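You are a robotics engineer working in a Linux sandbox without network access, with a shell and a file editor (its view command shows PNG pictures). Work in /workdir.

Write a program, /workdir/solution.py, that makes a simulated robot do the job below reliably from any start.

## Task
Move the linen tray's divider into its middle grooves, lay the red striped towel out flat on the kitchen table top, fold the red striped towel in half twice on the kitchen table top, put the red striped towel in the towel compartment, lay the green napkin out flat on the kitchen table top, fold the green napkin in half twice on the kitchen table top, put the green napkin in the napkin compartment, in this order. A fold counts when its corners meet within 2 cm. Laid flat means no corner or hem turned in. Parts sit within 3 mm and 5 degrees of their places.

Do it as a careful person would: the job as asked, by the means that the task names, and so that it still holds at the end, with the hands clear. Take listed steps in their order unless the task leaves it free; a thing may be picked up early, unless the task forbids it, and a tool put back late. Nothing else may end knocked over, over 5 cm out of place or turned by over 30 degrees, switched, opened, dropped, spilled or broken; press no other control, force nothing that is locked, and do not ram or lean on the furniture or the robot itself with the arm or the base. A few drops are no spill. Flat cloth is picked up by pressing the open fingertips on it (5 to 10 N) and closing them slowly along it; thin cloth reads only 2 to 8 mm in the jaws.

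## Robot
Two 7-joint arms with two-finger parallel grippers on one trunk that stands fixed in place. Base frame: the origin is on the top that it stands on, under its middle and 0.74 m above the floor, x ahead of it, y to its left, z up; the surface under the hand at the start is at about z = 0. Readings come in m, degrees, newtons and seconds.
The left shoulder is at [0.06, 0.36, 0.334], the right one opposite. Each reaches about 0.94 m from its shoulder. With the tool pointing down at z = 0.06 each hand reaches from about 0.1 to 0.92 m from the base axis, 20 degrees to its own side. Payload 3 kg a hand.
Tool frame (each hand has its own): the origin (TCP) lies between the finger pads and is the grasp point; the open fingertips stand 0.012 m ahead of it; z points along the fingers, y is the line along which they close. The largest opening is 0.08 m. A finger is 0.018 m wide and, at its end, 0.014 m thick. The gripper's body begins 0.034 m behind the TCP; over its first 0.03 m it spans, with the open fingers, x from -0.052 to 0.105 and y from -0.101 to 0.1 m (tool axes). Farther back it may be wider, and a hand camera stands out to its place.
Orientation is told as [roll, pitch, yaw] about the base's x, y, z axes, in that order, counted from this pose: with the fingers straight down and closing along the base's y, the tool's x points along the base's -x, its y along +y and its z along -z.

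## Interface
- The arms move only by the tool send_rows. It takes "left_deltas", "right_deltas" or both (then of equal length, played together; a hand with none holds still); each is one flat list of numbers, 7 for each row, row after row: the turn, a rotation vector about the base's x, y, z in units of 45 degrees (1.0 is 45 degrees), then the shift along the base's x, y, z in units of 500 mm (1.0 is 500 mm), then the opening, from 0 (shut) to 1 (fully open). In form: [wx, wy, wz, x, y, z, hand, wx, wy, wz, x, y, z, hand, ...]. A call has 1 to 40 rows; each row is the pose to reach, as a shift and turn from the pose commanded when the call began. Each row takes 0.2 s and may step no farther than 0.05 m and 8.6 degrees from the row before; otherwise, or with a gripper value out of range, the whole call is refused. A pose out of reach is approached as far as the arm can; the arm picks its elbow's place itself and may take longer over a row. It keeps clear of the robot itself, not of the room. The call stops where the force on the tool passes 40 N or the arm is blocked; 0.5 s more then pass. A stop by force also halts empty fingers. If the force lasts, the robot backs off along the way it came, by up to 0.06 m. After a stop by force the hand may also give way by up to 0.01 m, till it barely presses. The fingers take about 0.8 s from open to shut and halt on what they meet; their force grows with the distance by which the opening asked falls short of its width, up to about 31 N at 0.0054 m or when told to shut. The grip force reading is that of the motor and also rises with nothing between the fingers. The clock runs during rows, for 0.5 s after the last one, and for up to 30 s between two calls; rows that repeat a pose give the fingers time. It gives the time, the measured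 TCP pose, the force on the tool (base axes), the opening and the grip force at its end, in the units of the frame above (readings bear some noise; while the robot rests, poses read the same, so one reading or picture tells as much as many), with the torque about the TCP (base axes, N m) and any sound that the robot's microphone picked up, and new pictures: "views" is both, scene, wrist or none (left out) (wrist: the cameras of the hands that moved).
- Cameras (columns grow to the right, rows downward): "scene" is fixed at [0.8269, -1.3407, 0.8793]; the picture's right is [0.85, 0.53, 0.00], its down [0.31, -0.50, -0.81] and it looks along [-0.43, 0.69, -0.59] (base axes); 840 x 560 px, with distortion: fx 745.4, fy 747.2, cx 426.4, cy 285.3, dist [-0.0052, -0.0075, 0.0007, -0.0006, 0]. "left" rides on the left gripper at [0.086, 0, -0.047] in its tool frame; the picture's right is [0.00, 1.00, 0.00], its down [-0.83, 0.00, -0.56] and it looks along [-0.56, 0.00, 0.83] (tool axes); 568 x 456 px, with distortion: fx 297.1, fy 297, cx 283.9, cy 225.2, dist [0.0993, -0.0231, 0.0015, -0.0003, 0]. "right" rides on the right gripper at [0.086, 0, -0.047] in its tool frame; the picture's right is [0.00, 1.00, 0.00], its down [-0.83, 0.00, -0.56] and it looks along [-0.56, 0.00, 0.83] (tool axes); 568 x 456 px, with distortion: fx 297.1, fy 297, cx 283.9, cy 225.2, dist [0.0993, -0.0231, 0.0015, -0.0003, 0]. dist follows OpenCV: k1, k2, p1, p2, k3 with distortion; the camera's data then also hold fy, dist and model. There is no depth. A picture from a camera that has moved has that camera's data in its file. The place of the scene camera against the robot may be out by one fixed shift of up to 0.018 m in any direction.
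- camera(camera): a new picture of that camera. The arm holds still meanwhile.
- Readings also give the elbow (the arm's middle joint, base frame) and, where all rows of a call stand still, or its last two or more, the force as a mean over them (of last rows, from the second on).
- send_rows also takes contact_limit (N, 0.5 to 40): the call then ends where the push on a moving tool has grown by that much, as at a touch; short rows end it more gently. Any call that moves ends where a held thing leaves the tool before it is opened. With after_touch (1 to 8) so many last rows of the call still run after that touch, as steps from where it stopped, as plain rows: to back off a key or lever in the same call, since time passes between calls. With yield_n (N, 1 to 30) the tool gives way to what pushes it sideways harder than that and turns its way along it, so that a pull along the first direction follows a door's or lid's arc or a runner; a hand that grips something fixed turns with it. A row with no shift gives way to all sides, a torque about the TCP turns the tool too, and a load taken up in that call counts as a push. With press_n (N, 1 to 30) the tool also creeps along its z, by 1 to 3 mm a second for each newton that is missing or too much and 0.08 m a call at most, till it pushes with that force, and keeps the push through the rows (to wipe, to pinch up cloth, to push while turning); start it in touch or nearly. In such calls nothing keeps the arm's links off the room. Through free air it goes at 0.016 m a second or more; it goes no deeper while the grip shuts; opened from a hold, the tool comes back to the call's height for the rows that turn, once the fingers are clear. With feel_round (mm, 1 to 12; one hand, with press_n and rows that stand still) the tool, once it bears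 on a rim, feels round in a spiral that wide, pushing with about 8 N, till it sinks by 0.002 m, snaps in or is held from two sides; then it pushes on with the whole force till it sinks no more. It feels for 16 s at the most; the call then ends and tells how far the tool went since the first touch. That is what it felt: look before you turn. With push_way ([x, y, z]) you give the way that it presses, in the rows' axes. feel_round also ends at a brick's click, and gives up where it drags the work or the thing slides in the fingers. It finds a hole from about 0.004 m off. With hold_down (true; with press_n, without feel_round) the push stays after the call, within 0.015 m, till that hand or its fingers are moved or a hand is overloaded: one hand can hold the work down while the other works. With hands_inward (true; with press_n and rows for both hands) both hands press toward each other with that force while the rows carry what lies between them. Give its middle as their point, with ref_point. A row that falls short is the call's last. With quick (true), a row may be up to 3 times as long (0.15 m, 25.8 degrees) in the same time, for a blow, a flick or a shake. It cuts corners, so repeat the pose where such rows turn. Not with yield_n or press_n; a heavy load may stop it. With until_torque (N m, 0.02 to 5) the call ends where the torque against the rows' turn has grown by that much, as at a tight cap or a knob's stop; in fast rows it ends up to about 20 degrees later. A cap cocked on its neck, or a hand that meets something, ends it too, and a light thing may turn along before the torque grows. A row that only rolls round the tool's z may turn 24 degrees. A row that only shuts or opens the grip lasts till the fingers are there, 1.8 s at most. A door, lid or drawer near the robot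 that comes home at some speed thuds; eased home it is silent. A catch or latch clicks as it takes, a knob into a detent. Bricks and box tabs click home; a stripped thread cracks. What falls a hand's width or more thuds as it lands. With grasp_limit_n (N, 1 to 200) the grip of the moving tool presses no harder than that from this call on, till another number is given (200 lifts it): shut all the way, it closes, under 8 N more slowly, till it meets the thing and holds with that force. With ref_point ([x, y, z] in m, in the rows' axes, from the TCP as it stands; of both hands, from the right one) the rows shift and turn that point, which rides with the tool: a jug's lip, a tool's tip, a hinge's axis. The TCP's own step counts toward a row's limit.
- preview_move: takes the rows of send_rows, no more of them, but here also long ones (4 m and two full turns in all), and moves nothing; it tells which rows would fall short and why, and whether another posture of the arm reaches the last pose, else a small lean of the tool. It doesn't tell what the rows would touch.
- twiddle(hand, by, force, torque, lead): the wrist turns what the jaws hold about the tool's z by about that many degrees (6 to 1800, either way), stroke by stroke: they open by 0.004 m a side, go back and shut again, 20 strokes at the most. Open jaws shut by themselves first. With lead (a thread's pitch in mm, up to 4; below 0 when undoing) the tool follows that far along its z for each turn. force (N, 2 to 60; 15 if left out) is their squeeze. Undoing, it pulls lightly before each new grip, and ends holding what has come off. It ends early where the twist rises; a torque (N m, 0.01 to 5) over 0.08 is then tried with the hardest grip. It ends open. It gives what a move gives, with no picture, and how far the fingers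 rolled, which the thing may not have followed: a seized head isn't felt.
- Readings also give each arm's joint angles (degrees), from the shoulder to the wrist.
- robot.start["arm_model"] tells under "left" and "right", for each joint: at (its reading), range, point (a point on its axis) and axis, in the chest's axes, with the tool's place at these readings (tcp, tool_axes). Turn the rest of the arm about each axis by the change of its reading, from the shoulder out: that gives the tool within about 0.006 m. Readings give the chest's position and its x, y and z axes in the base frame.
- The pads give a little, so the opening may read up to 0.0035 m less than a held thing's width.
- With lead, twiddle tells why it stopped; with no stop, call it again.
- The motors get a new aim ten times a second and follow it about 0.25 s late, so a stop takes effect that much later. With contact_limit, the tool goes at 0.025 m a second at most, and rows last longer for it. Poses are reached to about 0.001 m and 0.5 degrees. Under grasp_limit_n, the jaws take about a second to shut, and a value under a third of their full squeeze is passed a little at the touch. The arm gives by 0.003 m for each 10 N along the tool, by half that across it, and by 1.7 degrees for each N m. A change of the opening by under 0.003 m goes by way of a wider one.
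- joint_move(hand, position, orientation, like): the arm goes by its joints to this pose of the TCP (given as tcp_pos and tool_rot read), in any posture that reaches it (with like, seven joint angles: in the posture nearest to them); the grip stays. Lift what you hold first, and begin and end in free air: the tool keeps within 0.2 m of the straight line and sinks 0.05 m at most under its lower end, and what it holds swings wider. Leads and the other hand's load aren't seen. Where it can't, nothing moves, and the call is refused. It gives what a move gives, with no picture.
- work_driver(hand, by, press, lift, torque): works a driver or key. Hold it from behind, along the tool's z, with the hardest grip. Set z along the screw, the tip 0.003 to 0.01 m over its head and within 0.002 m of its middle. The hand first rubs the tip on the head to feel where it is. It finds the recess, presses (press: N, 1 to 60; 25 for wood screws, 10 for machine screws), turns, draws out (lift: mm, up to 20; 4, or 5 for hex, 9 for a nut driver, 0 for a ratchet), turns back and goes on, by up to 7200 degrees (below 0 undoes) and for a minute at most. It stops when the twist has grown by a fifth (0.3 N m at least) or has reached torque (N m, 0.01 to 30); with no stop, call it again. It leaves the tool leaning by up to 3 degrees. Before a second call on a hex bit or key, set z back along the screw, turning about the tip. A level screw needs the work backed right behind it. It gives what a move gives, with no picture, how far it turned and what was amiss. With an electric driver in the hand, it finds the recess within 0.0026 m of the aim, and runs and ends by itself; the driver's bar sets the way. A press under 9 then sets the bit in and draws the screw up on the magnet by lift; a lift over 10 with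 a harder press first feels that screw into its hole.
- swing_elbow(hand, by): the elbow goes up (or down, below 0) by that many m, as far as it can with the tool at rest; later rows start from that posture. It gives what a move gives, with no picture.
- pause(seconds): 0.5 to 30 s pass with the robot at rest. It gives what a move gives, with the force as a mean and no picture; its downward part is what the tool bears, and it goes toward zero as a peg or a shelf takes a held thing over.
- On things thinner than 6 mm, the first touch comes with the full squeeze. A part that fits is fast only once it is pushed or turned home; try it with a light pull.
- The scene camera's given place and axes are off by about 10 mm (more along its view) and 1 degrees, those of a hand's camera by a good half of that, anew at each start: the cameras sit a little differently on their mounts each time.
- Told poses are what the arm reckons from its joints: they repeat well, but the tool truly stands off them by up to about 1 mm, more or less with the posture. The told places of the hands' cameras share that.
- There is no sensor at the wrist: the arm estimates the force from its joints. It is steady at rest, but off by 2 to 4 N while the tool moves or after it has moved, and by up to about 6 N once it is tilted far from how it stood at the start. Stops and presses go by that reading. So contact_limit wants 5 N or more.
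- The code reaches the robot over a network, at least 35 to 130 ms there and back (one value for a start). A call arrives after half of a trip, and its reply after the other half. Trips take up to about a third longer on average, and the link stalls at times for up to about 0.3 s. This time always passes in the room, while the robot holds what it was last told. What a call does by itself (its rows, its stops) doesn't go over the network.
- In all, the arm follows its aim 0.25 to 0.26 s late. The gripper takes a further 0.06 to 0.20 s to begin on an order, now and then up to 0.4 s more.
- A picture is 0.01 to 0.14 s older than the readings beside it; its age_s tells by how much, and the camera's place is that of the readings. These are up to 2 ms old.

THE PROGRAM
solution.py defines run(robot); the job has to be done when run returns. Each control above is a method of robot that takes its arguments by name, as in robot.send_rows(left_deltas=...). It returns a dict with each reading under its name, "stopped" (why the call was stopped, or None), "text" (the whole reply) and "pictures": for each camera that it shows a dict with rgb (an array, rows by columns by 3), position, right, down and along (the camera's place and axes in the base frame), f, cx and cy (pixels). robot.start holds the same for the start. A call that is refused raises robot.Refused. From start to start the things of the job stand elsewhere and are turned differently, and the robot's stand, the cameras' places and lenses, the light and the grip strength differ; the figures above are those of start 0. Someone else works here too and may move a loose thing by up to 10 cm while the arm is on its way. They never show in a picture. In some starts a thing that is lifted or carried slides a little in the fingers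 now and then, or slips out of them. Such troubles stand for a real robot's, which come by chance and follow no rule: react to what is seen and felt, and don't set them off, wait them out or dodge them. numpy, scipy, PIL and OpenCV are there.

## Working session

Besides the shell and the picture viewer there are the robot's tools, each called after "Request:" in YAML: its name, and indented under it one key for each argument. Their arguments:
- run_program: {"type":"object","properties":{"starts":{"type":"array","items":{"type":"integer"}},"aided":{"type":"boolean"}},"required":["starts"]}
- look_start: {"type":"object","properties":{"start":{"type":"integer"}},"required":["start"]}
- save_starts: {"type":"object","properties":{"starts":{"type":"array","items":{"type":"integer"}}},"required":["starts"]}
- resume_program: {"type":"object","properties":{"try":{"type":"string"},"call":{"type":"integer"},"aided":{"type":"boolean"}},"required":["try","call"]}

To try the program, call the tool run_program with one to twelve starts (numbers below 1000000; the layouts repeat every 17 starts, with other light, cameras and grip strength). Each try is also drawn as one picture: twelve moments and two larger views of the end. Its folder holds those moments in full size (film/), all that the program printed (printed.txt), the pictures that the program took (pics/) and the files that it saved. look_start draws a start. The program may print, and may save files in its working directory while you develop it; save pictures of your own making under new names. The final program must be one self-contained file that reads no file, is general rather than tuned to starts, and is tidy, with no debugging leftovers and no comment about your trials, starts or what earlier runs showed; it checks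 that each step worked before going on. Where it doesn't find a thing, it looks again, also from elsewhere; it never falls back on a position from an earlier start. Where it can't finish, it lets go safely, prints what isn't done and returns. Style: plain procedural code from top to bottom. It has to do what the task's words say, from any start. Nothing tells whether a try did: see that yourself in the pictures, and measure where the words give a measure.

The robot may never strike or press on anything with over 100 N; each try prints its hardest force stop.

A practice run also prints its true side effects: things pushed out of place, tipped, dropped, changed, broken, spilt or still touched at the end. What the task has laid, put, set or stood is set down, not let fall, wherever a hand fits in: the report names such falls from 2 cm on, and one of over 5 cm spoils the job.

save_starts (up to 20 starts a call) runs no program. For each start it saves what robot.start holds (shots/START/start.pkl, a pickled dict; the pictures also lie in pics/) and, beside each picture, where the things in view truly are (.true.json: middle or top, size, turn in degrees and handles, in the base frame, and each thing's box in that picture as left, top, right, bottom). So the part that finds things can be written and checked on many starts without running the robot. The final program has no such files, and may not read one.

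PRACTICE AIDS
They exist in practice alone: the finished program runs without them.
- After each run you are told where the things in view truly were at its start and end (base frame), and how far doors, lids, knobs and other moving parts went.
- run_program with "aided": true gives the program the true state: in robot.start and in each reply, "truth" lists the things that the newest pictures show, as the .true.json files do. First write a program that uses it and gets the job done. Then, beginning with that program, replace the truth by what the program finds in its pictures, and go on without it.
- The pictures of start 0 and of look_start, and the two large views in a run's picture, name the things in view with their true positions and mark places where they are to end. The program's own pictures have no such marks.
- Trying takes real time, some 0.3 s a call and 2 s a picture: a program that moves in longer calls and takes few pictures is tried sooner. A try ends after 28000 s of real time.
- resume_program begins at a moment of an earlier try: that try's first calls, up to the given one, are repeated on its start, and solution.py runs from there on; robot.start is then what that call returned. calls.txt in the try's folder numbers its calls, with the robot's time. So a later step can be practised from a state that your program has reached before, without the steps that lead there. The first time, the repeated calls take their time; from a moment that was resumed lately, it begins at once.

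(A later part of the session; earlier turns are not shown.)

```bash
cd /workdir; cat src/a_motion.py src/b_vision.py
```

```text
"""Set the linen tray's divider, then lay out, fold twice and put away the towel and the napkin.

Lengths are in metres and angles in degrees, in the robot's base frame.
"""
import cv2
import numpy as np
from scipy.optimize import least_squares
from scipy.spatial.transform import Rotation

HANDS = ('left', 'right')
OTHER = {'left': 'right', 'right': 'left'}
SIDE = {'left': 1, 'right': -1}
SHOULDER = {'left': np.array([0.06, 0.36]), 'right': np.array([0.06, -0.36])}
SHOULDER_Z = 0.334
FINGERS_DOWN = np.diag([-1.0, 1.0, -1.0])
CAMERA_IN_TOOL = np.array([0.086, 0.0, -0.047])
CAMERA_SLANT = 34
BODY = np.array([(x, y, -0.034) for x in (-0.052, 0, 0.052) for y in np.linspace(-0.101, 0.101, 9)]
                + [(x, y, -0.034) for x in (0.08, 0.105) for y in (-0.035, 0, 0.035)])
WIDE = 0.08
UP = np.array([0.0, 0.0, 1.0])

S = {}  # the robot, its latest readings and what has been measured in the room


class Trouble(Exception):
    """A step did not work."""


# ---------------------------------------------------------------- geometry

def unit(v):
    return np.asarray(v, float) / max(np.linalg.norm(v), 1e-9)


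def gap(a, b):
    return float(np.linalg.norm(np.asarray(a, float) - b))


def heading(v):
    return float(np.degrees(np.arctan2(v[1], v[0])))


def toward(degrees):
    return np.array([np.cos(np.radians(degrees)), np.sin(np.radians(degrees))])


def across(v):
    return np.array([-v[1], v[0]])


def wrap(angle, period=360):
    return (angle + period / 2) % period - period / 2


def at(xy, z):
    return np.array([xy[0], xy[1], z], float)


def leaning(direction, degrees):
    """The lean that swings the fingers from straight down toward a direction."""
    return -across(toward(direction)) * np.radians(degrees)


def tool_axes(yaw, lean):
    turn = Rotation.from_rotvec([lean[0], lean[1], 0]) * Rotation.from_euler('z', yaw, degrees=True)
    return turn.as_matrix() @ FINGERS_DOWN


def bearing(hand, p):
    return heading(np.asarray(p[:2]) - SHOULDER[hand])


def radius(hand, p):
    return gap(p[:2], SHOULDER[hand])


def reaches(hand, p, lean):
    """Whether the wrist is neither too far from the shoulder nor too near."""
    fingers = tool_axes(0, lean)[:, 2]
    wrist = p - 0.21 * fingers
    s = fingers[:2] @ toward(bearing(hand, wrist))
    out, up = radius(hand, wrist) - 0.088 * np.sqrt(1 - s * s), wrist[2] - 0.088 * s - SHOULDER_Z
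    return np.hypot(out, up) <= 0.685 and out >= np.interp(p[2], [0.02, 0.15, 0.3], [0.198, 0.255, 0.28])


def headroom(p, yaw, lean):
    """How far the gripper's body stays over the table, the tray's rim and the divider."""
    body = p + BODY @ tool_axes(yaw, lean).T
    along = (body[:, :2] - S['tray']['middle']) @ S['tray']['along']
    under = np.where(over_tray(body, 0.006), np.where(np.abs(along) < 0.055, DIVIDER_TOP, TRAY_RIM), 0)
    return float(np.min(body[:, 2] - under))


def least_lean(hand, p, yaw):
    """The least lean with which the arm reaches a place and the gripper's body clears the tray."""
    leans = (leaning(bearing(hand, p), degrees) for degrees in sorted(range(-44, 86, 2), key=abs))
    lean = next((lean for lean in leans if reaches(hand, p, lean)), np.zeros(2))
    if p[2] > 0.08:
        return lean
    leans = (lean + leaning(-90 if p[1] > S['tray']['middle'][1] else 90, degrees) for degrees in range(0, 33, 2))
    return max(leans, key=lambda lean: min(headroom(p, yaw, lean), 0.005))


def easy_yaw(hand, p, yaw, period=360):
    """The equivalent yaw nearest to the middle of the wrist's range."""
    middle = bearing(hand, p) - 45 * SIDE[hand]
    return middle + wrap(yaw - middle, period)


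# ---------------------------------------------------------------- motion

def call(control, **arguments):
    try:
        reply = getattr(S['robot'], control)(**arguments)
    except S['robot'].Refused as refusal:
        raise Trouble(f'{control} was refused: {refusal}')
    S['now'].update({k: v for k, v in reply.items() if k != 'pictures'})
    dev_call(reply)
    return reply


def tcp(hand):
    return np.array(S['now'][hand + '_tcp_pos'], float)


def axes(hand):
    return Rotation.from_euler('xyz', S['now'][hand + '_tool_rot'], degrees=True).as_matrix() @ FINGERS_DOWN


def jaws(hand):
    return S['now'][hand + '_gripper_width']


def squeeze(hand):
    return S['now'][hand + '_grasp_force']


def holding(hand):
    return S['aim'][hand][2] == 0 and jaws(hand) > 0.0004


def read_aim(hand, near_yaw, opening):
    """Take the measured orientation as the commanded one."""
    lean = Rotation.align_vectors([axes(hand)[:, 2]], [-UP])[0]
    yaw = heading((lean.inv().as_matrix() @ axes(hand) @ FINGERS_DOWN)[:, 0])
    S['aim'][hand] = (near_yaw + wrap(yaw - near_yaw), lean.as_rotvec()[:2], opening)


def way(p=None, yaw=None, opening=None, lean=None):
    """A waypoint. What is left out stays as it is; with a new place, the lean is that needed to reach it."""
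    return p, yaw, lean, opening


def viewpoint(camera, yaw, slant):
    """The waypoint that puts a hand's camera at a place, looking so far up from straight down."""
    lean = leaning(yaw, slant - CAMERA_SLANT)
    return way(np.array(camera, float) - tool_axes(yaw, lean) @ CAMERA_IN_TOOL, yaw, WIDE, lean)


def here(hand, opening=None):
    yaw, lean, aimed = S['aim'][hand]
    return tcp(hand), yaw, lean, aimed if opening is None else opening


def between(a, b, share):
    return tuple(x + share * (y - x) for x, y in zip(a, b))


def turn_between(a, b):
    return np.degrees(Rotation.from_matrix(tool_axes(*a[1:3]) @ tool_axes(*b[1:3]).T).magnitude())


def plan(ways, step, ease):
    """Rows through the waypoints of one hand or both. With ease, they start and end gently over so many rows."""
    nodes = {}
    for hand, points in ways.items():
        nodes[hand] = [here(hand)]
        for p, yaw, lean, opening in points:
            if p is not None:
                p = np.array(p, float)
                lean = least_lean(hand, p, nodes[hand][-1][1] if yaw is None else yaw) if lean is None else np.array(lean, float)
            nodes[hand].append(tuple(old if new is None else new for old, new in zip(nodes[hand][-1], (p, yaw, lean, opening))))
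    legs = []
    for k in range(len(points)):
        rows = 1e-3
        for path in nodes.values():
            parts = [between(path[k], path[k + 1], share) for share in np.linspace(0, 1, 7)]
            turn = 6 * max(turn_between(a, b) for a, b in zip(parts, parts[1:]))
            rows = max(rows, gap(path[k][0], path[k + 1][0]) / step, turn / 8.0)
        legs.append(rows if ease else np.ceil(rows))
    ends = np.r_[0, np.cumsum(legs)]
    count = int(np.ceil(ends[-1] + ease))
    pace = np.minimum(np.minimum(np.arange(count), np.arange(count)[::-1]) + 0.5, max(ease, 0.5))
    places = np.interp(np.cumsum(pace) / pace.sum() * ends[-1], ends, np.arange(len(ends)))
    leg = np.minimum(places.astype(int), len(legs) - 1)
    return {hand: [between(path[k], path[k + 1], s - k) for k, s in zip(leg, places)] for hand, path in nodes.items()}


def deltas(hand, rows):
    flat = []
    for p, yaw, lean, opening in rows:
        turn = Rotation.from_matrix(tool_axes(yaw, lean) @ axes(hand).T).as_rotvec(degrees=True)
        flat += [*(turn / 45), *((p - tcp(hand)) / 0.5), np.clip(opening / WIDE, 0, 1)]
    return [float(x) for x in flat]


def play(rows, **options):
    """Send rows; returns why they ended early, or None."""
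    for first in range(0, len(next(iter(rows.values()))), 40):
        part = {hand: rows[hand][first:first + 40] for hand in rows}
        reply = call('send_rows', **{hand + '_deltas': deltas(hand, part[hand]) for hand in part}, **options)
        why = reply['stopped'] or ('out of reach' if 'out of reach' in reply['text'] else None)
        for hand in part:
            S['aim'][hand] = part[hand][-1][1:]
            if why:
                row = min(part[hand], key=lambda r: gap(r[0], tcp(hand)) + 0.1 * np.linalg.norm(tool_axes(*r[1:3]) - axes(hand)))
                read_aim(hand, row[1], row[3])
        if why:
            log('   !!', why[:110], [l for l in reply['text'].split('\n') if 'out of reach' in l], *[st(h) for h in rows])
            return why
    return None


def raise_elbow(hand, beyond):
    """Bring an elbow that has swung sideways by so many degrees back up, and a shoulder that has turned over back round."""
    q = S['now'][hand + '_joint angles']
    try:
        if abs(q[2]) > 90 and S['aim'][hand][2] > 0 and tcp(hand)[2] > 0.2:
            call('joint_move', hand=hand, position=tcp(hand).tolist(), orientation=list(S['now'][hand + '_tool_rot']),
                 like=[float(angle) for angle in (wrap(q[0] + q[2]), -q[1], 0, q[3], 0, q[5], q[6])])
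            log('UNFLIP', q, st(hand))
        elif abs(q[2]) >= beyond:
            call('swing_elbow', hand=hand, by=0.3)
            log('elbow', q, st(hand))
    except Trouble as trouble:
        log('ELBOW refused', trouble, q)


def move(step=0.045, ease=0, **ways):
    """Take one hand or both through their waypoints, given as left=[...] and right=[...]."""
    rows = plan(ways, step, ease)
    why = play(rows)
    if why == 'out of reach':
        for hand in rows:
            raise_elbow(hand, 10)
        done = min(range(len(rows[hand])), key=lambda k: sum(gap(rows[h][k][0], tcp(h)) + 0.002 * turn_between(rows[h][k], here(h)) for h in rows))
        why = play(plan({h: rows[h][done:][::-3][::-1] for h in rows}, step, 0))
    if why and ('left the tool' in why or any(gap(rows[h][-1][0], tcp(h)) > 0.012 for h in rows)):
        raise Trouble(why)


def go(hand, *points, **options):
    move(**{hand: points}, **options)


def grip(hands, opening):
    return play({hand: [here(hand, opening)] for hand in hands})


def rest(seconds):
    call('pause', seconds=seconds)


# ---------------------------------------------------------------- cameras

MM = 0.001


def remount(pic, fix):
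    """The picture with its camera's place corrected by a turn and a shift in the camera's own axes."""
    return {**pic, 'axes': Rotation.from_rotvec(fix[:3]).as_matrix() @ pic['axes'],
            'position': pic['position'] + fix[3:] @ pic['axes']}


def picture(hand, tag=''):
    raw = call('camera', camera=hand)['pictures'][hand]
    pic = {'rgb': np.ascontiguousarray(raw['rgb']), 'hand': hand, 'opening': jaws(hand), 'tool': (tcp(hand), axes(hand)),
           'position': np.array(raw['position'], float),
           'axes': np.array([raw['right'], raw['down'], raw['along']], float),
           'lens': np.array([[raw['f'], 0, raw['cx']], [0, raw.get('fy', raw['f']), raw['cy']], [0, 0, 1]], float),
           'dist': np.array(raw.get('dist', np.zeros(5)), float)}
    pic = remount(pic, S['mount'][hand])
    dev_save(pic, tag)
    return pic


def pixels(pic, points):
    q = (np.asarray(points, float) - pic['position']) @ pic['axes'].T
    depth = np.maximum(q[..., 2], 1e-3)
    x, y = q[..., 0] / depth, q[..., 1] / depth
    k1, k2, p1, p2, k3 = pic['dist']
    r2 = x * x + y * y
    swell = 1 + r2 * (k1 + r2 * (k2 + r2 * k3))
    u = pic['lens'][0, 0] * (x * swell + 2 * p1 * x * y + p2 * (r2 + 2 * x * x)) + pic['lens'][0, 2]
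    v = pic['lens'][1, 1] * (y * swell + p1 * (r2 + 2 * y * y) + 2 * p2 * x * y) + pic['lens'][1, 2]
    return np.where((r2 < 2.2)[..., None], np.stack([u, v], -1), -99.0)


def on_table(pic, uv):
    flat = cv2.undistortPoints(np.asarray(uv, float).reshape(-1, 1, 2), pic['lens'], pic['dist']).reshape(-1, 2)
    rays = np.c_[flat, np.ones(len(flat))] @ pic['axes']
    return (pic['position'] - rays * (pic['position'][2] / rays[:, 2:]))[:, :2]


def clear_of_fingers(pic):
    """The pixels that the hand's own fingers do not cover."""
    clear = np.ones(pic['rgb'].shape[:2], np.uint8)
    clear[:2] = clear[-2:] = clear[:, :2] = clear[:, -2:] = 0
    origin, turn = pic['tool']
    for side in (-1, 1):
        finger = np.array([(x, side * (pic['opening'] / 2 + y), z) for x in (-0.01, 0.01)
                           for y, z in ((-0.002, 0.0125), (0.014, 0.0125), (-0.001, -0.016), (0.012, -0.033), (0.023, -0.02), (0.027, -0.027))])
        uv = pixels(pic, origin + finger @ turn.T)
        cv2.fillConvexPoly(clear, cv2.convexHull(uv[uv[:, 1] > 0].astype(np.int32)), 0)
    return clear


def redraw(pic, points):
    """The colours that the picture shows at a grid of points, and which of them it shows."""
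    uv = pixels(pic, points).astype(np.float32)
    rgb = cv2.remap(pic['rgb'], uv, None, cv2.INTER_LINEAR).astype(np.float32)
    return rgb, cv2.remap(clear_of_fingers(pic), uv, None, cv2.INTER_NEAREST) > 0


def grid(box, z):
    """Points a millimetre apart in a level box (x from, x to, y from, y to): rows along x, columns along y."""
    x, y = np.meshgrid(np.arange(box[0], box[1], MM), np.arange(box[2], box[3], MM), indexing='ij')
    return np.stack([x, y, np.full_like(x, z)], -1)


def blur(image, sigma):
    return cv2.GaussianBlur(image.astype(np.float32), (0, 0), sigma)


def morph(mask, operation, size):
    disc = cv2.getStructuringElement(cv2.MORPH_ELLIPSE, (2 * size + 1, 2 * size + 1))
    return cv2.morphologyEx(mask.astype(np.uint8), operation, disc) > 0


def colours(rgb, sigma=0.9):
    """Hue in degrees, saturation and brightness."""
    rgb = blur(rgb, sigma)
    r, g, b = rgb[..., 0], rgb[..., 1], rgb[..., 2]
    bright = np.maximum(np.maximum(r, g), b)
    hue = np.degrees(np.arctan2(np.sqrt(3) * (g - b), 2 * r - g - b))
    return hue, (bright - np.minimum(np.minimum(r, g), b)) / (bright + 1), bright


def wooden(pic, rgb):
    hue, saturation, bright = colours(rgb, 1.5)
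    wood_hue, wood_saturation = S['wood'][pic['hand']]
    return (np.abs(hue - wood_hue + 1) < 5.5) & (saturation > wood_saturation - 0.17) & (bright > 25)


def learn_wood(pic, box):
    rgb, seen = redraw(pic, grid(box, 0))
    hue, saturation, _ = colours(rgb, 1.5)
    S['wood'][pic['hand']] = float(np.median(hue[seen])), float(np.median(saturation[seen]))


def grain(pic, box):
    rgb, seen = redraw(pic, grid(box, 0))
    light = np.log(rgb[..., 0] + rgb[..., 1] + 8)
    bare = morph(morph(wooden(pic, rgb), cv2.MORPH_CLOSE, 2) & seen, cv2.MORPH_ERODE, 5)
    return np.clip(blur(light, 1) - blur(light, 4), -0.06, 0.06), bare


def grain_matches(one, two, box, reach):
    """Where patches of the table's grain lie in two views, and how firmly each is fixed in each direction."""
    (first, bare_first), (second, bare_second) = one, two
    half, rim = 24, 24 + reach
    matches = []
    for i in range(rim, first.shape[0] - rim, 20):
        for j in range(rim, first.shape[1] - rim, 20):
            patch = np.s_[i - half:i + half + 1, j - half:j + half + 1]
            if not (bare_first[patch].all() and bare_second[patch].all()):
                continue
            fit = cv2.matchTemplate(second[i - rim:i + rim + 1, j - rim:j + rim + 1], first[patch], cv2.TM_CCOEFF_NORMED)
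            a, b = np.unravel_index(np.argmax(fit), fit.shape)
            if fit[a, b] < 0.6 or not (0 < a < 2 * reach and 0 < b < 2 * reach):
                continue
            n = fit[a - 1:a + 2, b - 1:b + 2]
            skew = (n[0, 0] + n[2, 2] - n[0, 2] - n[2, 0]) / 4
            peak = -np.array([[n[0, 1] + n[2, 1] - 2 * n[1, 1], skew], [skew, n[1, 0] + n[1, 2] - 2 * n[1, 1]]])
            firmness, directions = np.linalg.eigh(peak)
            if firmness[0] > 1e-3:
                shift = np.clip(np.linalg.solve(peak, [(n[2, 1] - n[0, 1]) / 2, (n[1, 2] - n[1, 0]) / 2]), -1, 1)
                p = np.array([box[0] + i * MM, box[2] + j * MM])
                matches.append((at(p, 0), at(p + (shift + [a - reach, b - reach]) * MM, 0),
                                (directions * np.sqrt(firmness / firmness[1])).T))
    return matches


def mount_error(pics, box):
    """The correction of a hand camera's place that makes its views of the table's grain agree."""
    fix = np.zeros(6)
    for reach in (20, 5):
        fixed = [remount(pic, fix) for pic in pics]
        grains = [grain(pic, box) for pic in fixed]
        pairs = []
        for a in range(len(pics)):
            for b in range(a):
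                matches = grain_matches(grains[a], grains[b], box, reach)
                if matches:
                    p, q, weight = map(np.array, zip(*matches))
                    pairs.append((pics[a], pixels(fixed[a], p), pics[b], pixels(fixed[b], q), weight))
        for scale in (4.0, 1.0, 0.4):
            fix = least_squares(disagreement, fix, args=(pairs,), loss='cauchy', f_scale=scale, x_scale=0.005).x
    log('mount', np.degrees(fix[:3]), fix[3:], [len(p[1]) for p in pairs], np.median(np.abs(disagreement(fix, pairs))))
    return fix


def disagreement(fix, pairs):
    gaps = [np.einsum('nij,nj->ni', weight, on_table(remount(one, fix), u) - on_table(remount(two, fix), v)).ravel()
            for one, u, two, v, weight in pairs]
    return np.concatenate(gaps + [0.04 * fix]) / MM


# ---------------------------------------------------------------- seeing cloth

def dyed(pic, cloth, hue, saturation, bright):
    """Where the cloth's own colour shows."""
    wood_hue = S['wood'][pic['hand']][0]
    vivid = saturation * bright > 5
    if cloth == 'towel':
        return vivid & (hue < wood_hue - 12) & (hue > -35) & (saturation > 0.2)
    return vivid & (hue > wood_hue + 24) & (hue < 165) & (saturation > 0.12)


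def over_table(p, margin=0.0):
    table = S['table']
    return (p[..., 0] < table['front'] - margin) & (p[..., 1] < table['left'] - margin) & (p[..., 1] > table['right'] + margin)


def see_cloth(pic, cloth, box, z=0.002):
    """The outline of the cloth as it lies in the box, or None."""
    points = grid(box, z)
    rgb, seen = redraw(pic, points)
    hue, saturation, bright = colours(rgb)
    colour = morph(seen & over_table(points, -0.08) & dyed(pic, cloth, hue, saturation, bright), cv2.MORPH_OPEN, 1)
    mask = colour
    if cloth == 'towel':
        stripes = seen & over_table(points, 0.003) & ~over_tray(points, 0.004) & morph(colour, cv2.MORPH_DILATE, 15)
        stripes &= (saturation < S['wood'][pic['hand']][1] - 0.2) & (bright > 45)
        mask = colour | morph(stripes, cv2.MORPH_OPEN, 1)
    mask = morph(mask, cv2.MORPH_CLOSE, 4)
    contours = cv2.findContours(mask.astype(np.uint8), cv2.RETR_EXTERNAL, cv2.CHAIN_APPROX_NONE)[0]
    contour = max(contours, key=cv2.contourArea, default=None)
    if contour is None or cv2.contourArea(contour) < 400:
        return None
    mask = cv2.drawContours(np.zeros(mask.shape, np.uint8), [contour], -1, 1, -1) > 0
    cells = contour[:, 0, ::-1]
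    unseen = morph(np.pad(~seen, 1, constant_values=True), cv2.MORPH_DILATE, 5)[1:-1, 1:-1]
    shape = {'box': box, 'mask': mask, 'colour': colour, 'area': mask.sum() * MM * MM, 'middle': points[mask].mean(0)[:2],
             'cut': unseen[cells[:, 0], cells[:, 1]].any(), 'unseen': unseen, 'outline': evenly(cells * MM + [box[0], box[2]])}
    shape['corners'] = corners_of(shape)
    return shape


def evenly(loop):
    """A closed line, counterclockwise, with its points a millimetre apart."""
    if np.sum(loop[:, 0] * np.roll(loop[:, 1], -1) - loop[:, 1] * np.roll(loop[:, 0], -1)) < 0:
        loop = loop[::-1]
    loop = (np.roll(loop, 1, 0) + loop + np.roll(loop, -1, 0)) / 3
    loop = np.r_[loop, loop[:1]]
    run = np.r_[0, np.cumsum(np.linalg.norm(np.diff(loop, axis=0), axis=1))]
    marks = np.arange(0, run[-1], MM)
    return np.c_[np.interp(marks, run, loop[:, 0]), np.interp(marks, run, loop[:, 1])]


def lookup(shape, layer, p):
    cell = np.round((np.asarray(p) - [shape['box'][0], shape['box'][2]]) / MM).astype(int)
    return layer[np.clip(cell[..., 0], 0, layer.shape[0] - 1), np.clip(cell[..., 1], 0, layer.shape[1] - 1)]


def line_through(points):
    """A point of the best line, its direction from the first point to the last, and the points' scatter about it."""
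    middle = points.mean(0)
    direction = np.linalg.svd(points - middle, full_matrices=False)[2][0]
    direction *= np.sign(direction @ (points[-1] - points[0])) or 1
    return middle, direction, float(np.std((points - middle) @ across(direction)))


def crossing(p, d, q, e):
    sine = across(e) @ d
    return p + d * (across(e) @ (q - p)) / sine if abs(sine) > 0.05 else (p + q) / 2


def corners_of(shape):
    """The outline's jutting corners: place, the directions of both edges, angle, and how far from clean each is."""
    line = shape['outline']
    count = len(line)
    back, ahead = np.roll(line, 22, 0) - line, np.roll(line, -22, 0) - line
    angle = np.degrees(np.arctan2(back[:, 1], back[:, 0]) - np.arctan2(ahead[:, 1], ahead[:, 0])) % 360
    corners = []
    for k in np.flatnonzero(angle < 135):
        if np.argmin(angle[np.arange(k - 15, k + 16) % count]) != 15 or lookup(shape, shape['unseen'], line[k]):
            continue
        p, d, rough_back = line_through(line[(k - np.arange(7, 40)) % count])
        q, e, rough_ahead = line_through(line[(k + np.arange(7, 40)) % count])
        point = crossing(p, d, q, e)
        blunt = np.linalg.norm(line - point, axis=1).min()
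        opening = (heading(d) - heading(e)) % 360
        corners.append({'at': point if blunt < 0.008 else line[k], 'index': k, 'back': d, 'ahead': e, 'angle': opening,
                        'flaw': abs(opening - 90) / 25 + blunt / 0.012 + (rough_back + rough_ahead) / 0.004})
    return corners


def rectangle_of(shape):
    """The four corners of the outline's rectangle (near right, far right, far left, near left) and how well it fits."""
    line = shape['outline']
    quad = cv2.boxPoints(cv2.minAreaRect((line / MM).astype(np.float32))).astype(float) * MM
    quad = quad[np.argsort([wrap(heading(p - quad.mean(0))) for p in quad])]
    sides = []
    for a, b in zip(quad, np.roll(quad, -1, 0)):
        along, inward = (line - a) @ unit(b - a), (line - a) @ across(unit(b - a))
        near = line[(inward < 0.03) & (along > 0.15 * gap(a, b)) & (along < 0.85 * gap(a, b))]
        sides.append(line_through(near)[:2] if len(near) > 10 else (a, unit(b - a)))
    quad = np.array([crossing(*sides[k - 1], *sides[k]) for k in range(4)])
    missing = [np.linalg.norm(line - p, axis=1).min() for p in quad]
    inside = [cv2.pointPolygonTest((quad / MM).astype(np.float32), tuple(p / MM), True) * MM for p in line[::4]]
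    return {'quad': quad, 'missing': np.array(missing), 'stray': float(np.abs(inside).max()),
            'depth': (gap(quad[0], quad[1]) + gap(quad[2], quad[3])) / 2,
            'length': (gap(quad[1], quad[2]) + gap(quad[3], quad[0])) / 2}


def stripe_directions(shape):
    """The direction in which the towel's stripes run at each place of its outline's box."""
    inner = morph(shape['mask'], cv2.MORPH_ERODE, 6)
    dx, dy = np.gradient(blur(shape['colour'], 2.0))
    return np.degrees(np.arctan2(blur(2 * dx * dy * inner, 12), blur((dx * dx - dy * dy) * inner, 12))) / 2 + 90


def hanging_end(pic, cloth, top):
    """The height of the lowest point of a cloth that hangs from top, or None."""
    sideways = at(across(unit(top[:2] - pic['position'][:2])), 0)
    z, offset = np.meshgrid(np.arange(top[2] - 0.08, 0, -MM), np.arange(-0.17, 0.17, MM), indexing='ij')
    rgb, seen = redraw(pic, at(top, 0) + offset[..., None] * sideways + z[..., None] * UP)
    mask = morph(seen & dyed(pic, cloth, *colours(rgb, 1.2)), cv2.MORPH_OPEN, 1)
    count, labels = cv2.connectedComponents(morph(mask, cv2.MORPH_DILATE, 10 if cloth == 'towel' else 4).astype(np.uint8))
    sizes = np.bincount(labels[mask], minlength=count)
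    return float(z[mask & (labels == np.argmax(sizes))].min()) if sizes.max() > 1200 else None
```

```bash
cd /workdir; cat src/c_room.py src/d_hands.py
```

```text
# ---------------------------------------------------------------- seeing the table and the tray

TRAY_LENGTH, TRAY_WIDTH, TRAY_WALL, TRAY_RIM, TRAY_FLOOR = 0.424, 0.276, 0.011, 0.055, 0.006
DIVIDER_TOP = 0.084


def table_edge(pic, box, axis):
    """Where an edge of the table crosses a box: its x (axis 0) or its y (axis 1)."""
    rgb, seen = redraw(pic, grid(box, 0))
    hue, saturation, _ = colours(rgb)
    pale = np.ma.median(np.ma.array(hue / 10 - saturation / 0.2, mask=~seen), axis=1 - axis)
    wood = np.ma.array(wooden(pic, rgb), mask=~seen).mean(axis=1 - axis)
    inner, outer = (np.s_[:-6], np.s_[6:]) if box[2 * axis] > 0 else (np.s_[6:], np.s_[:-6])
    step = (np.ma.minimum(pale[outer] - pale[inner], 3) * wood[inner] * (1 - wood[outer])).filled(0)
    if step.max() < 0.1:
        raise Trouble('an edge of the table was not found')
    return box[2 * axis] + (np.argmax(step) + 3) * MM


def in_tray(tray, along, sideways, z):
    """Points given in the tray's own axes."""
    along, sideways, z = np.broadcast_arrays(along, sideways, z)
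    xy = tray['middle'] + along[..., None] * tray['along'] + sideways[..., None] * across(tray['along'])
    return np.concatenate([xy, z[..., None]], -1)


def over_tray(p, margin=0.0):
    d = np.asarray(p)[..., :2] - S['tray']['middle']
    along = S['tray']['along']
    return (np.abs(d @ along) < TRAY_LENGTH / 2 + margin) & (np.abs(d @ across(along)) < TRAY_WIDTH / 2 + margin)


def lightness(pic, points):
    rgb, seen = redraw(pic, points)
    return np.log(rgb[..., 1] + 6), seen


def rim_fit(pic, middle, angle, reach, cell):
    """The best place near middle for the tray's rim, a light band on all four sides, at one angle, and how well it fits."""
    tray = {'middle': middle, 'along': toward(angle)}
    m, n, r, w = [int(round(size / cell)) for size in (TRAY_LENGTH / 2, TRAY_WIDTH / 2, reach, TRAY_WALL)]
    i, j = np.ogrid[-m - r - 4:m + r + 5, -n - r - 4:n + r + 5]
    light, seen = lightness(pic, in_tray(tray, i * cell, j * cell, TRAY_RIM))
    di, dj = [np.clip(d * MM / cell, -0.03, 0.03) * morph(seen, cv2.MORPH_ERODE, 3) for d in np.gradient(blur(light, 1))]
    di, dj = cv2.blur(di.astype(np.float32), (2 * n + 1, 1)), cv2.blur(dj.astype(np.float32), (1, 2 * m + 1))
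    i, j = np.ogrid[m + 4:m + 2 * r + 5, n + 4:n + 2 * r + 5]
    sides = [di[i - m, j] - di[i - m + w, j], di[i + m - w, j] - di[i + m, j],
             dj[i, j - n] - dj[i, j - n + w], dj[i, j + n - w] - dj[i, j + n]]
    fit = blur(np.prod(np.maximum(sides, 0.001), axis=0) ** 0.25, 0.7) / 0.06
    a, b = np.unravel_index(np.argmax(fit), fit.shape)
    return float(fit[a, b]), angle, in_tray(tray, (a - r) * cell, (b - r) * cell, 0.0)[:2]


def see_tray(pic):
    """The tray's middle and its long direction, or None."""
    fit, angle, middle = max((rim_fit(pic, pic['position'][:2], a, 0.16, 2 * MM) for a in range(-44, 45, 2)), key=lambda f: f[0])
    fit, angle, middle = max((rim_fit(pic, middle, angle + a, 0.006, MM) for a in np.arange(-2, 2.1, 0.25)), key=lambda f: f[0])
    log('tray', fit, angle, middle)
    return {'middle': middle, 'along': toward(angle)} if fit > 0.35 else None


def trough(values, offsets, width):
    """The offset of the trough that runs through a grid of values (a row for each offset), and its depth."""
    profile = np.median(values, axis=1)
    cells = int(width / (offsets[1] - offsets[0]))
    smooth = np.convolve(profile, np.ones(cells) / cells, 'same')
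    contrast = np.minimum(np.roll(smooth, cells), np.roll(smooth, -cells)) - smooth
    k = 2 * cells + np.argmax(contrast[2 * cells:-2 * cells])
    near = np.s_[k - cells:k + cells + 1]
    weight = np.clip((smooth[k] + contrast[k] - profile[near]) / max(contrast[k], 1e-3) - 0.3, 1e-6, 0.4)
    return float(weight @ offsets[near] / weight.sum()), float(contrast[k])


def see_grooves(pic, tray):
    """The tray's place, refined on its pair of middle grooves; None if they do not show."""
    offsets = np.arange(-0.03, 0.03, 0.00025)
    ends = []
    for side in (-1, 1):
        wall = side * (TRAY_WIDTH / 2 - 0.009)
        light, _ = lightness(pic, in_tray(tray, offsets[:, None], wall, np.linspace(0.025, 0.05, 12)))
        offset, contrast = trough(light, offsets, 0.007)
        log('groove', offset, contrast)
        if contrast < 0.12:
            return None
        ends.append(in_tray(tray, offset, wall, 0.0)[:2])
    return {'middle': (ends[0] + ends[1]) / 2, 'along': -across(unit(ends[1] - ends[0]))}


def see_divider(pic, tray):
    """Roughly how far along the tray the divider stands: where it is much redder than the tray."""
    offsets = np.arange(-TRAY_LENGTH / 2, TRAY_LENGTH / 2, MM)
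    rgb, _ = redraw(pic, in_tray(tray, offsets[:, None], np.linspace(-0.1, 0.1, 40), DIVIDER_TOP - 0.004))
    hue = np.median(colours(rgb)[0], axis=1)
    brown = np.flatnonzero(hue < 0.6 * hue.min() + 0.4 * np.median(hue))
    log('divider', offsets[brown[[0, -1]]], np.median(hue) - hue.min())
    if np.median(hue) - hue.min() < 5:
        return None
    eye = (pic['position'][:2] - tray['middle']) @ tray['along']
    ends = offsets[brown[[0, -1]]] + [0.003, -0.003]
    return float(ends[np.argmax(np.abs(ends - eye))])


def see_divider_edge(pic, tray, rough):
    """From straight above: how far along the tray the divider's top edge is, or None."""
    offsets = np.arange(rough - 0.025, rough + 0.025, 0.00025)
    rgb, _ = redraw(pic, in_tray(tray, offsets[:, None], np.linspace(-0.04, 0.04, 40), DIVIDER_TOP))
    offset, contrast = trough(colours(rgb)[0], offsets, 0.006)
    log('divider edge', offset, contrast)
    return offset if contrast > 3 else None


def word_match(ink, word):
    """How much a patch of ink, with its line running along the rows, looks like a word."""
    page = cv2.putText(np.zeros((90, 400), np.uint8), word, (10, 70), cv2.FONT_HERSHEY_SIMPLEX, 2, 255, 7)
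    x, y, w, h = cv2.boundingRect(page)
    page = blur(cv2.resize(page[y:y + h, x:x + w], ink.shape[::-1], interpolation=cv2.INTER_AREA), 1.5)
    return max(np.corrcoef(blur(ink, 1.5).ravel(), view.ravel())[0, 1] for view in (page, page[::-1, ::-1]))


def read_labels(pic, tray):
    """For each cloth, the half of the tray that bears its label: 1 for the far one, -1 for the near one."""
    votes = 0
    for half in (-1, 1):
        along, sideways = np.meshgrid(half * 0.055 + np.arange(-0.04, 0.04, MM), np.arange(-0.11, 0.11, MM), indexing='ij')
        light = blur(lightness(pic, in_tray(tray, along, sideways, TRAY_FLOOR))[0], 0.7)
        ink = cv2.morphologyEx(light, cv2.MORPH_BLACKHAT, np.ones((9, 9), np.uint8))
        x, y, w, h = cv2.boundingRect(morph(ink > 0.4 * np.percentile(ink, 98), cv2.MORPH_OPEN, 1).astype(np.uint8))
        ink = np.minimum(ink[y:y + h, x:x + w], 0.6 * np.percentile(ink, 98))
        votes += half * (word_match(ink, 'TOWELS') - word_match(ink, 'NAPKINS'))
        log('label', half, w, h, word_match(ink, 'TOWELS'), word_match(ink, 'NAPKINS'))
    return {'towel': 1 if votes > 0 else -1, 'napkin': -1 if votes > 0 else 1}


# ---------------------------------------------------------------- looking about

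PARKED = {'left': way((0.46, 0.64, 0.30), -60, WIDE), 'right': way((0.48, -0.48, 0.30), 0, WIDE)}
BESIDE_BENCH = way((0.45, -0.15, 0.28), 90, WIDE)  # where the right hand waits between steps


def away_from_shoulder(hand, least):
    return SHOULDER[hand] + max(least, radius(hand, tcp(hand))) * toward(bearing(hand, tcp(hand)))


def rise(hands, z):
    if any(tcp(hand)[2] < z - 0.01 for hand in hands):
        move(**{hand: [way(at(away_from_shoulder(hand, 0.36), max(z, tcp(hand)[2])))] for hand in hands})


def station(**places):
    """Send the named hands to their waypoints and park the other, keeping over whatever is on the table."""
    ways = {hand: [places.get(hand, PARKED[hand])] for hand in HANDS}
    ways = {hand: w for hand, w in ways.items() if gap(w[0][0], tcp(hand)) > 0.003 or abs(w[0][1] - S['aim'][hand][0]) > 1}
    if ways:
        rise(ways, 0.16)
        move(**ways)
    for hand in ways:
        raise_elbow(hand, 35)


def view_of(hand, spot, height=0.40):
    r, direction = radius(hand, spot), bearing(hand, spot)
    out = np.clip(r + 0.06, 0.38, 0.58)
    return viewpoint(at(SHOULDER[hand] + out * toward(direction), height), direction, max(0, heading([height, r + 0.06 - out])))


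def box_round(p, half):
    return p[0] - half, p[0] + half, p[1] - half, p[1] + half


def bench():
    """The middle of the free table top that both hands reach."""
    return np.array([S['table']['front'] - 0.17, S['table']['left'] - 0.22])


def look_at(cloth, spot, tag):
    if gap(spot, bench()) < 0.13:
        hand, spot = 'left', bench()
        station(left=viewpoint(at(bench() + [0.085, -0.015], 0.46), 0, 0), right=BESIDE_BENCH)
    else:
        hand = 'left' if spot[1] > -0.25 else 'right'
        station(**{hand: view_of(hand, spot, 0.44 if hand == 'left' else 0.38)})
    return see_cloth(picture(hand, tag), cloth, box_round(spot, 0.33))


def find(cloth, tag='find'):
    """The cloth's outline as seen from above, wherever it lies on the table."""
    places = [(0.36, -0.68), bench(), (0.1, -0.7), (0.36, -0.35), S['tray']['middle'], (0.22, 0.1)]
    for spot in S['last seen'][cloth] + places:
        for _ in range(3):
            shape = look_at(cloth, spot, tag)
            if shape is None or shape['area'] < 0.004:
                break
            if not shape['cut'] or gap(shape['middle'], spot) < 0.03:
                S['last seen'][cloth] = [shape['middle']]
                return shape
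            spot = shape['middle']
    raise Trouble(f'the {cloth} is nowhere to be seen')


def survey():
    """Calibrate the hand cameras on the table's grain and measure the table."""
    views = {'left': [((0.42, 0.33, 0.40), -45, 0), ((0.42, 0.20, 0.26), 45, 20), ((0.45, 0.42, 0.22), -135, 30)],
             'right': [((0.40, -0.50, 0.42), -30, 0), ((0.42, -0.52, 0.28), 60, 25), ((0.45, -0.35, 0.25), -90, 30)]}
    boxes = {'left': (0.15, 0.62, 0.03, 0.55), 'right': (0.12, 0.62, -0.85, -0.22)}
    pics = {hand: [] for hand in HANDS}
    for k in range(3):
        station(**{hand: viewpoint(*views[hand][k]) for hand in HANDS})
        for hand in HANDS:
            pics[hand].append(picture(hand, 'cal'))
    for hand in HANDS:
        learn_wood(pics[hand][0], boxes[hand])
        S['mount'][hand] = mount_error(pics[hand], boxes[hand])
    over_bench = remount(pics['left'][0], S['mount']['left'])
    station(left=tray_view((0.35, -0.1)), right=view_of('right', (0.33, -0.68)))
    S['table'] = {'front': table_edge(over_bench, (0.45, 0.8, 0.15, 0.4), 0),
                  'left': table_edge(over_bench, (0.25, 0.5, 0.4, 0.75), 1),
                  'right': table_edge(picture('right', 'edge'), (0.1, 0.55, -1.05, -0.7), 1)}
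    log('table', S['table'], S['wood'])


# ---------------------------------------------------------------- the divider

DIVIDER_GRIP = 0.06  # the height at which the fingers take the standing divider
GROOVE_SEARCH = [(0, 0, 0), (0, 0, -0.5), (0, 0, 0.5), (-1.2, 0, 0), (1.2, 0, 0), (0, -1.5, 0), (0, 1.5, 0), (0, 0, -1), (0, 0, 1),
                 (-2.2, 0, 0), (2.2, 0, 0), (0, -3, 0), (0, 3, 0), (0, -5, 0), (0, 5, 0), (0, 0, 0)]  # mm along, mm across, degrees


def tray_view(spot):
    return viewpoint((spot[0], spot[1] + 0.03, 0.40), -90, 3)


def find_tray():
    """Measure the tray's place; returns the picture that shows it."""
    spots = [S['tray']['middle']] if 'tray' in S else []
    for spot in spots + [(0.35, -0.1), (0.35, 0.08), (0.3, -0.17)]:
        station(left=tray_view(spot))
        pic = picture('left', 'tray')
        tray = see_tray(pic)
        if tray:
            S['tray'] = tray
            return pic
    raise Trouble('the tray is nowhere to be seen')


def lower_divider(xy, lowest, step, limit):
    """Lower the held divider; returns whether it got down without meeting anything."""
    why = play(plan({'left': [way(at(xy, lowest), lean=(0, 0))]}, step, 0), contact_limit=limit)
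    log('lowered', lowest, st('left'))
    if not holding('left'):
        raise Trouble('the divider slipped out')
    return not why or tcp('left')[2] < lowest + 0.002


def level_divider(seated):
    """Press the divider, tilted in the fingers, level on the table; returns the hand's height with the divider home."""
    spot, high = bench() - [0.05, 0.08], seated + TRAY_RIM + 0.035
    go('left', *[way(at(p, z), lean=(0, 0)) for p, z in ((tcp('left'), high), (spot, high), (spot, seated + 0.025))], step=0.03)
    lower_divider(spot, seated - 0.025, 0.004, 16)
    seated = tcp('left')[2] + TRAY_FLOOR
    go('left', way(at(spot, seated + TRAY_RIM + 0.015), lean=(0, 0)), step=0.03)
    return seated


def seat_divider(tray, aim, yaw):
    """Lift the gripped divider over the rim and lower it into the grooves at aim, trying round about if it catches."""
    seated = tcp('left')[2]
    for along, sideways, turn in GROOVE_SEARCH:
        xy = aim + MM * (along * tray['along'] + sideways * across(tray['along']))
        on_rim = seated + TRAY_RIM - TRAY_FLOOR
        go('left', way(at(tcp('left'), max(tcp('left')[2], on_rim + 0.012)), lean=(0, 0)), step=0.02)
        go('left', way(at(xy, on_rim + 0.012), yaw + turn, lean=(0, 0)), way(at(xy, on_rim + 0.006), lean=(0, 0)), step=0.02)
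        if lower_divider(xy, on_rim - 0.008, 0.002, 6) and lower_divider(xy, seated - 0.001, 0.03, 14):
            log('SEAT', along, sideways, turn, 'yes')
            return
        log('SEAT', along, sideways, turn, 'no')
        seated = level_divider(seated)
    raise Trouble('the divider would not go into its grooves')


def move_divider(tray, rough):
    yaw = heading(tray['along']) - 90
    go('left', way(in_tray(tray, rough, 0.0, 0.15), yaw, 0.04, (0, 0)))
    exact = see_divider_edge(picture('left', 'div'), tray, rough)
    if exact is None or abs(exact - rough) > 0.006:
        raise Trouble('the divider is not where it was seen')
    go('left', way(in_tray(tray, exact, 0.0, DIVIDER_GRIP), lean=(0, 0)), step=0.03, ease=2)
    grip(['left'], 0)
    log('div grip', st('left'), S['now']['left_tool_rot'], yaw)
    if jaws('left') < 0.003:
        raise Trouble('the fingers missed the divider')
    seat_divider(tray, tcp('left')[:2] - exact * tray['along'], yaw)


def set_divider():
    """Move the divider into the middle grooves and see that it stands there."""
    for attempt in range(6):
        pic = find_tray()
        rough = see_divider(pic, S['tray'])
        if rough is None:
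            continue
        if attempt and abs(rough) < 0.008:
            S['half'] = read_labels(pic, S['tray'])
            return
        tray = see_grooves(pic, S['tray']) or S['tray']
        try:
            move_divider(tray, see_divider(pic, tray) or rough)
        except Trouble as trouble:
            log('TROUBLE', trouble)
            if holding('left'):
                lower_divider(tcp('left'), DIVIDER_GRIP - 0.01, 0.03, 6)
                raise
        finally:
            grip(['left'], 0.04)
    raise Trouble('the divider is not in its middle grooves')


# ---------------------------------------------------------------- taking hold of cloth

PINCH_Z = 0.014
PINCH = 0.05  # the opening from which a single layer is pinched up


def can_press(hand, p, yaw, lean):
    """Whether the hand has the reach and the room to press at a place, with its wrist bent enough to feel the push."""
    inward = np.degrees(np.asarray(lean) @ unit(leaning(bearing(hand, p), -1)))
    bend = inward + 110 * (radius(hand, p) + 0.21 * np.sin(np.radians(inward)) - 0.355)
    return (abs(yaw - bearing(hand, p) + 45 * SIDE[hand]) < 160 and bend > 0 and reaches(hand, p, lean)
            and headroom(p, yaw, lean) > 0.004)


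def level_lean(hand, p, yaw):
    """A lean that keeps both fingertips level and lets the hand press at a place; None if there is none."""
    leans = (leaning(yaw, degrees) for degrees in sorted(range(-39, 22, 3), key=abs))
    return next((lean for lean in leans if can_press(hand, p, yaw, lean)), None)


def pinch_at(hand, edge, inward, yaw=None):
    """The waypoint for pinching a cloth at a point of its edge, closing across it; None if out of reach."""
    p = at(edge + inward * (PINCH / 2 - 0.003), PINCH_Z)
    if not over_table(at(edge, 0), 0.002) or over_tray(p, 0.045):
        return None
    easiest = easy_yaw(hand, p, heading(inward) + 90, 180)
    for yaw in [easiest, easy_yaw(hand, p, easiest + 180)] if yaw is None else [easy_yaw(hand, p, yaw)]:
        lean = level_lean(hand, p, yaw)
        if lean is not None:
            return way(p, yaw, PINCH, lean)
    return None


def above(spot, height):
    return way(spot[0] + height * UP, spot[1], spot[3], spot[2])


def still_there(hand, cloth, shape, p):
    """Whether the cloth under the hand still lies as it was seen."""
    pic = picture(hand, 'hover')
    points = grid(box_round(p, 0.07), 0.002)[::2, ::2]
    rgb, seen = redraw(pic, points)
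    before, now = lookup(shape, shape['mask'], points[..., :2]), dyed(pic, cloth, *colours(rgb))
    gone, come = morph(before, cv2.MORPH_ERODE, 5) & seen, ~morph(before, cv2.MORPH_DILATE, 10) & seen
    log('still there', now[gone].mean() if gone.any() else None, now[come].mean() if come.any() else None)
    return (not gone.any() or now[gone].mean() > 0.4) and (not come.any() or now[come].mean() < 0.3)


def approach(cloth, shape, spots):
    """Bring the open hands just over their spots, making sure on the way that the cloth has not been moved."""
    rise(spots, 0.1)
    move(**{hand: [way(at(spot[0], max(0.12, tcp(hand)[2] - 0.12)), spot[1], spot[3]), above(spot, 0.086)] for hand, spot in spots.items()})
    if not all(still_there(hand, cloth, shape, spot[0]) for hand, spot in spots.items()):
        raise Trouble(f'the {cloth} has been moved')
    move(step=0.03, **{hand: [above(spot, 0.022)] for hand, spot in spots.items()})


def squeeze_fully(hand):
    """Shut the jaws afresh if they do not hold with their full force."""
    for _ in range(2):
        if holding(hand) and squeeze(hand) < 15:
            play({hand: [here(hand, jaws(hand) + 0.003), here(hand, 0), here(hand, 0)]})
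            log('RESHUT', st(hand))


def touch_down(spots):
    """Lower the fingertips until they barely touch the cloth."""
    ways = {}
    for hand, spot in spots.items():
        upward = np.abs(tool_axes(*spot[1:3])[2])
        ways[hand] = [above(spot, 0.009 * upward[0] + (spot[3] / 2 + 0.007) * upward[1] + 0.0005)]
    play(plan(ways, 0.006, 2))


def press_shut(spots, force=8, rows=6, slide=0.0, tilt=0.0):
    """Press the open fingertips on the cloth and close them along it, shifting by slide and leaning by tilt meanwhile."""
    touch_down(spots)
    for _ in range(3):
        closing = {}
        for hand, spot in spots.items():
            p, yaw, lean, _ = here(hand)
            left = min(jaws(hand) / spot[3], 1)
            shares = left * np.array([0, 0, *np.linspace(0, 1, rows + 1), 1])
            closing[hand] = [(p + share * slide, yaw, lean + share * tilt, (left - share) * spot[3]) for share in shares]
        if not play(closing, press_n=force):
            break
    grip(spots, 0)
    for hand in spots:
        squeeze_fully(hand)
        log('PINCH', 'ok' if holding(hand) else 'MISS', st(hand))


def pinch(cloth, shape, **spots):
    """Pinch the cloth up at a spot for each named hand. The hands stay down."""
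    approach(cloth, shape, spots)
    press_shut(spots)
    return all(holding(hand) for hand in spots)


def lift_off(hands, height):
    """Raise the hands, keeping their lean where the reach allows it."""
    ups = {hand: (tcp(hand) + height * UP, S['aim'][hand][1]) for hand in hands}
    move(step=0.02, **{hand: [way(p, lean=lean if reaches(hand, p, lean) else None)] for hand, (p, lean) in ups.items()})


def let_go(hands, opening=PINCH):
    play({hand: [here(hand, opening)] * 2 for hand in hands})
    lift_off(hands, 0.05)


def pull_taut(least, most):
    """Draw the left hand away from the right until the cloth between them is taut; returns a span just short of that."""
    direction = unit(tcp('left') - tcp('right'))
    go('left', way(tcp('right') + least * direction, lean=S['aim']['left'][1]), step=0.02)
    before = np.array(S['now']['right_contact_force'])
    log('taut from', least, st('left'), st('right'))
    for limit in (6, 7, 8):
        why = play(plan({'left': [way(tcp('right') + most * direction, lean=S['aim']['left'][1])]}, 0.02, 0), contact_limit=limit)
        pull = (np.array(S['now']['right_contact_force']) - before) @ direction
        log('TAUT', gap(tcp('left'), tcp('right')), pull, st('left'), st('right'))
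        if not why or pull > 1.5:
            break
    if not (holding('left') and holding('right')):
        raise Trouble('the cloth slipped out')
    return gap(tcp('left'), tcp('right')) - 0.006
```

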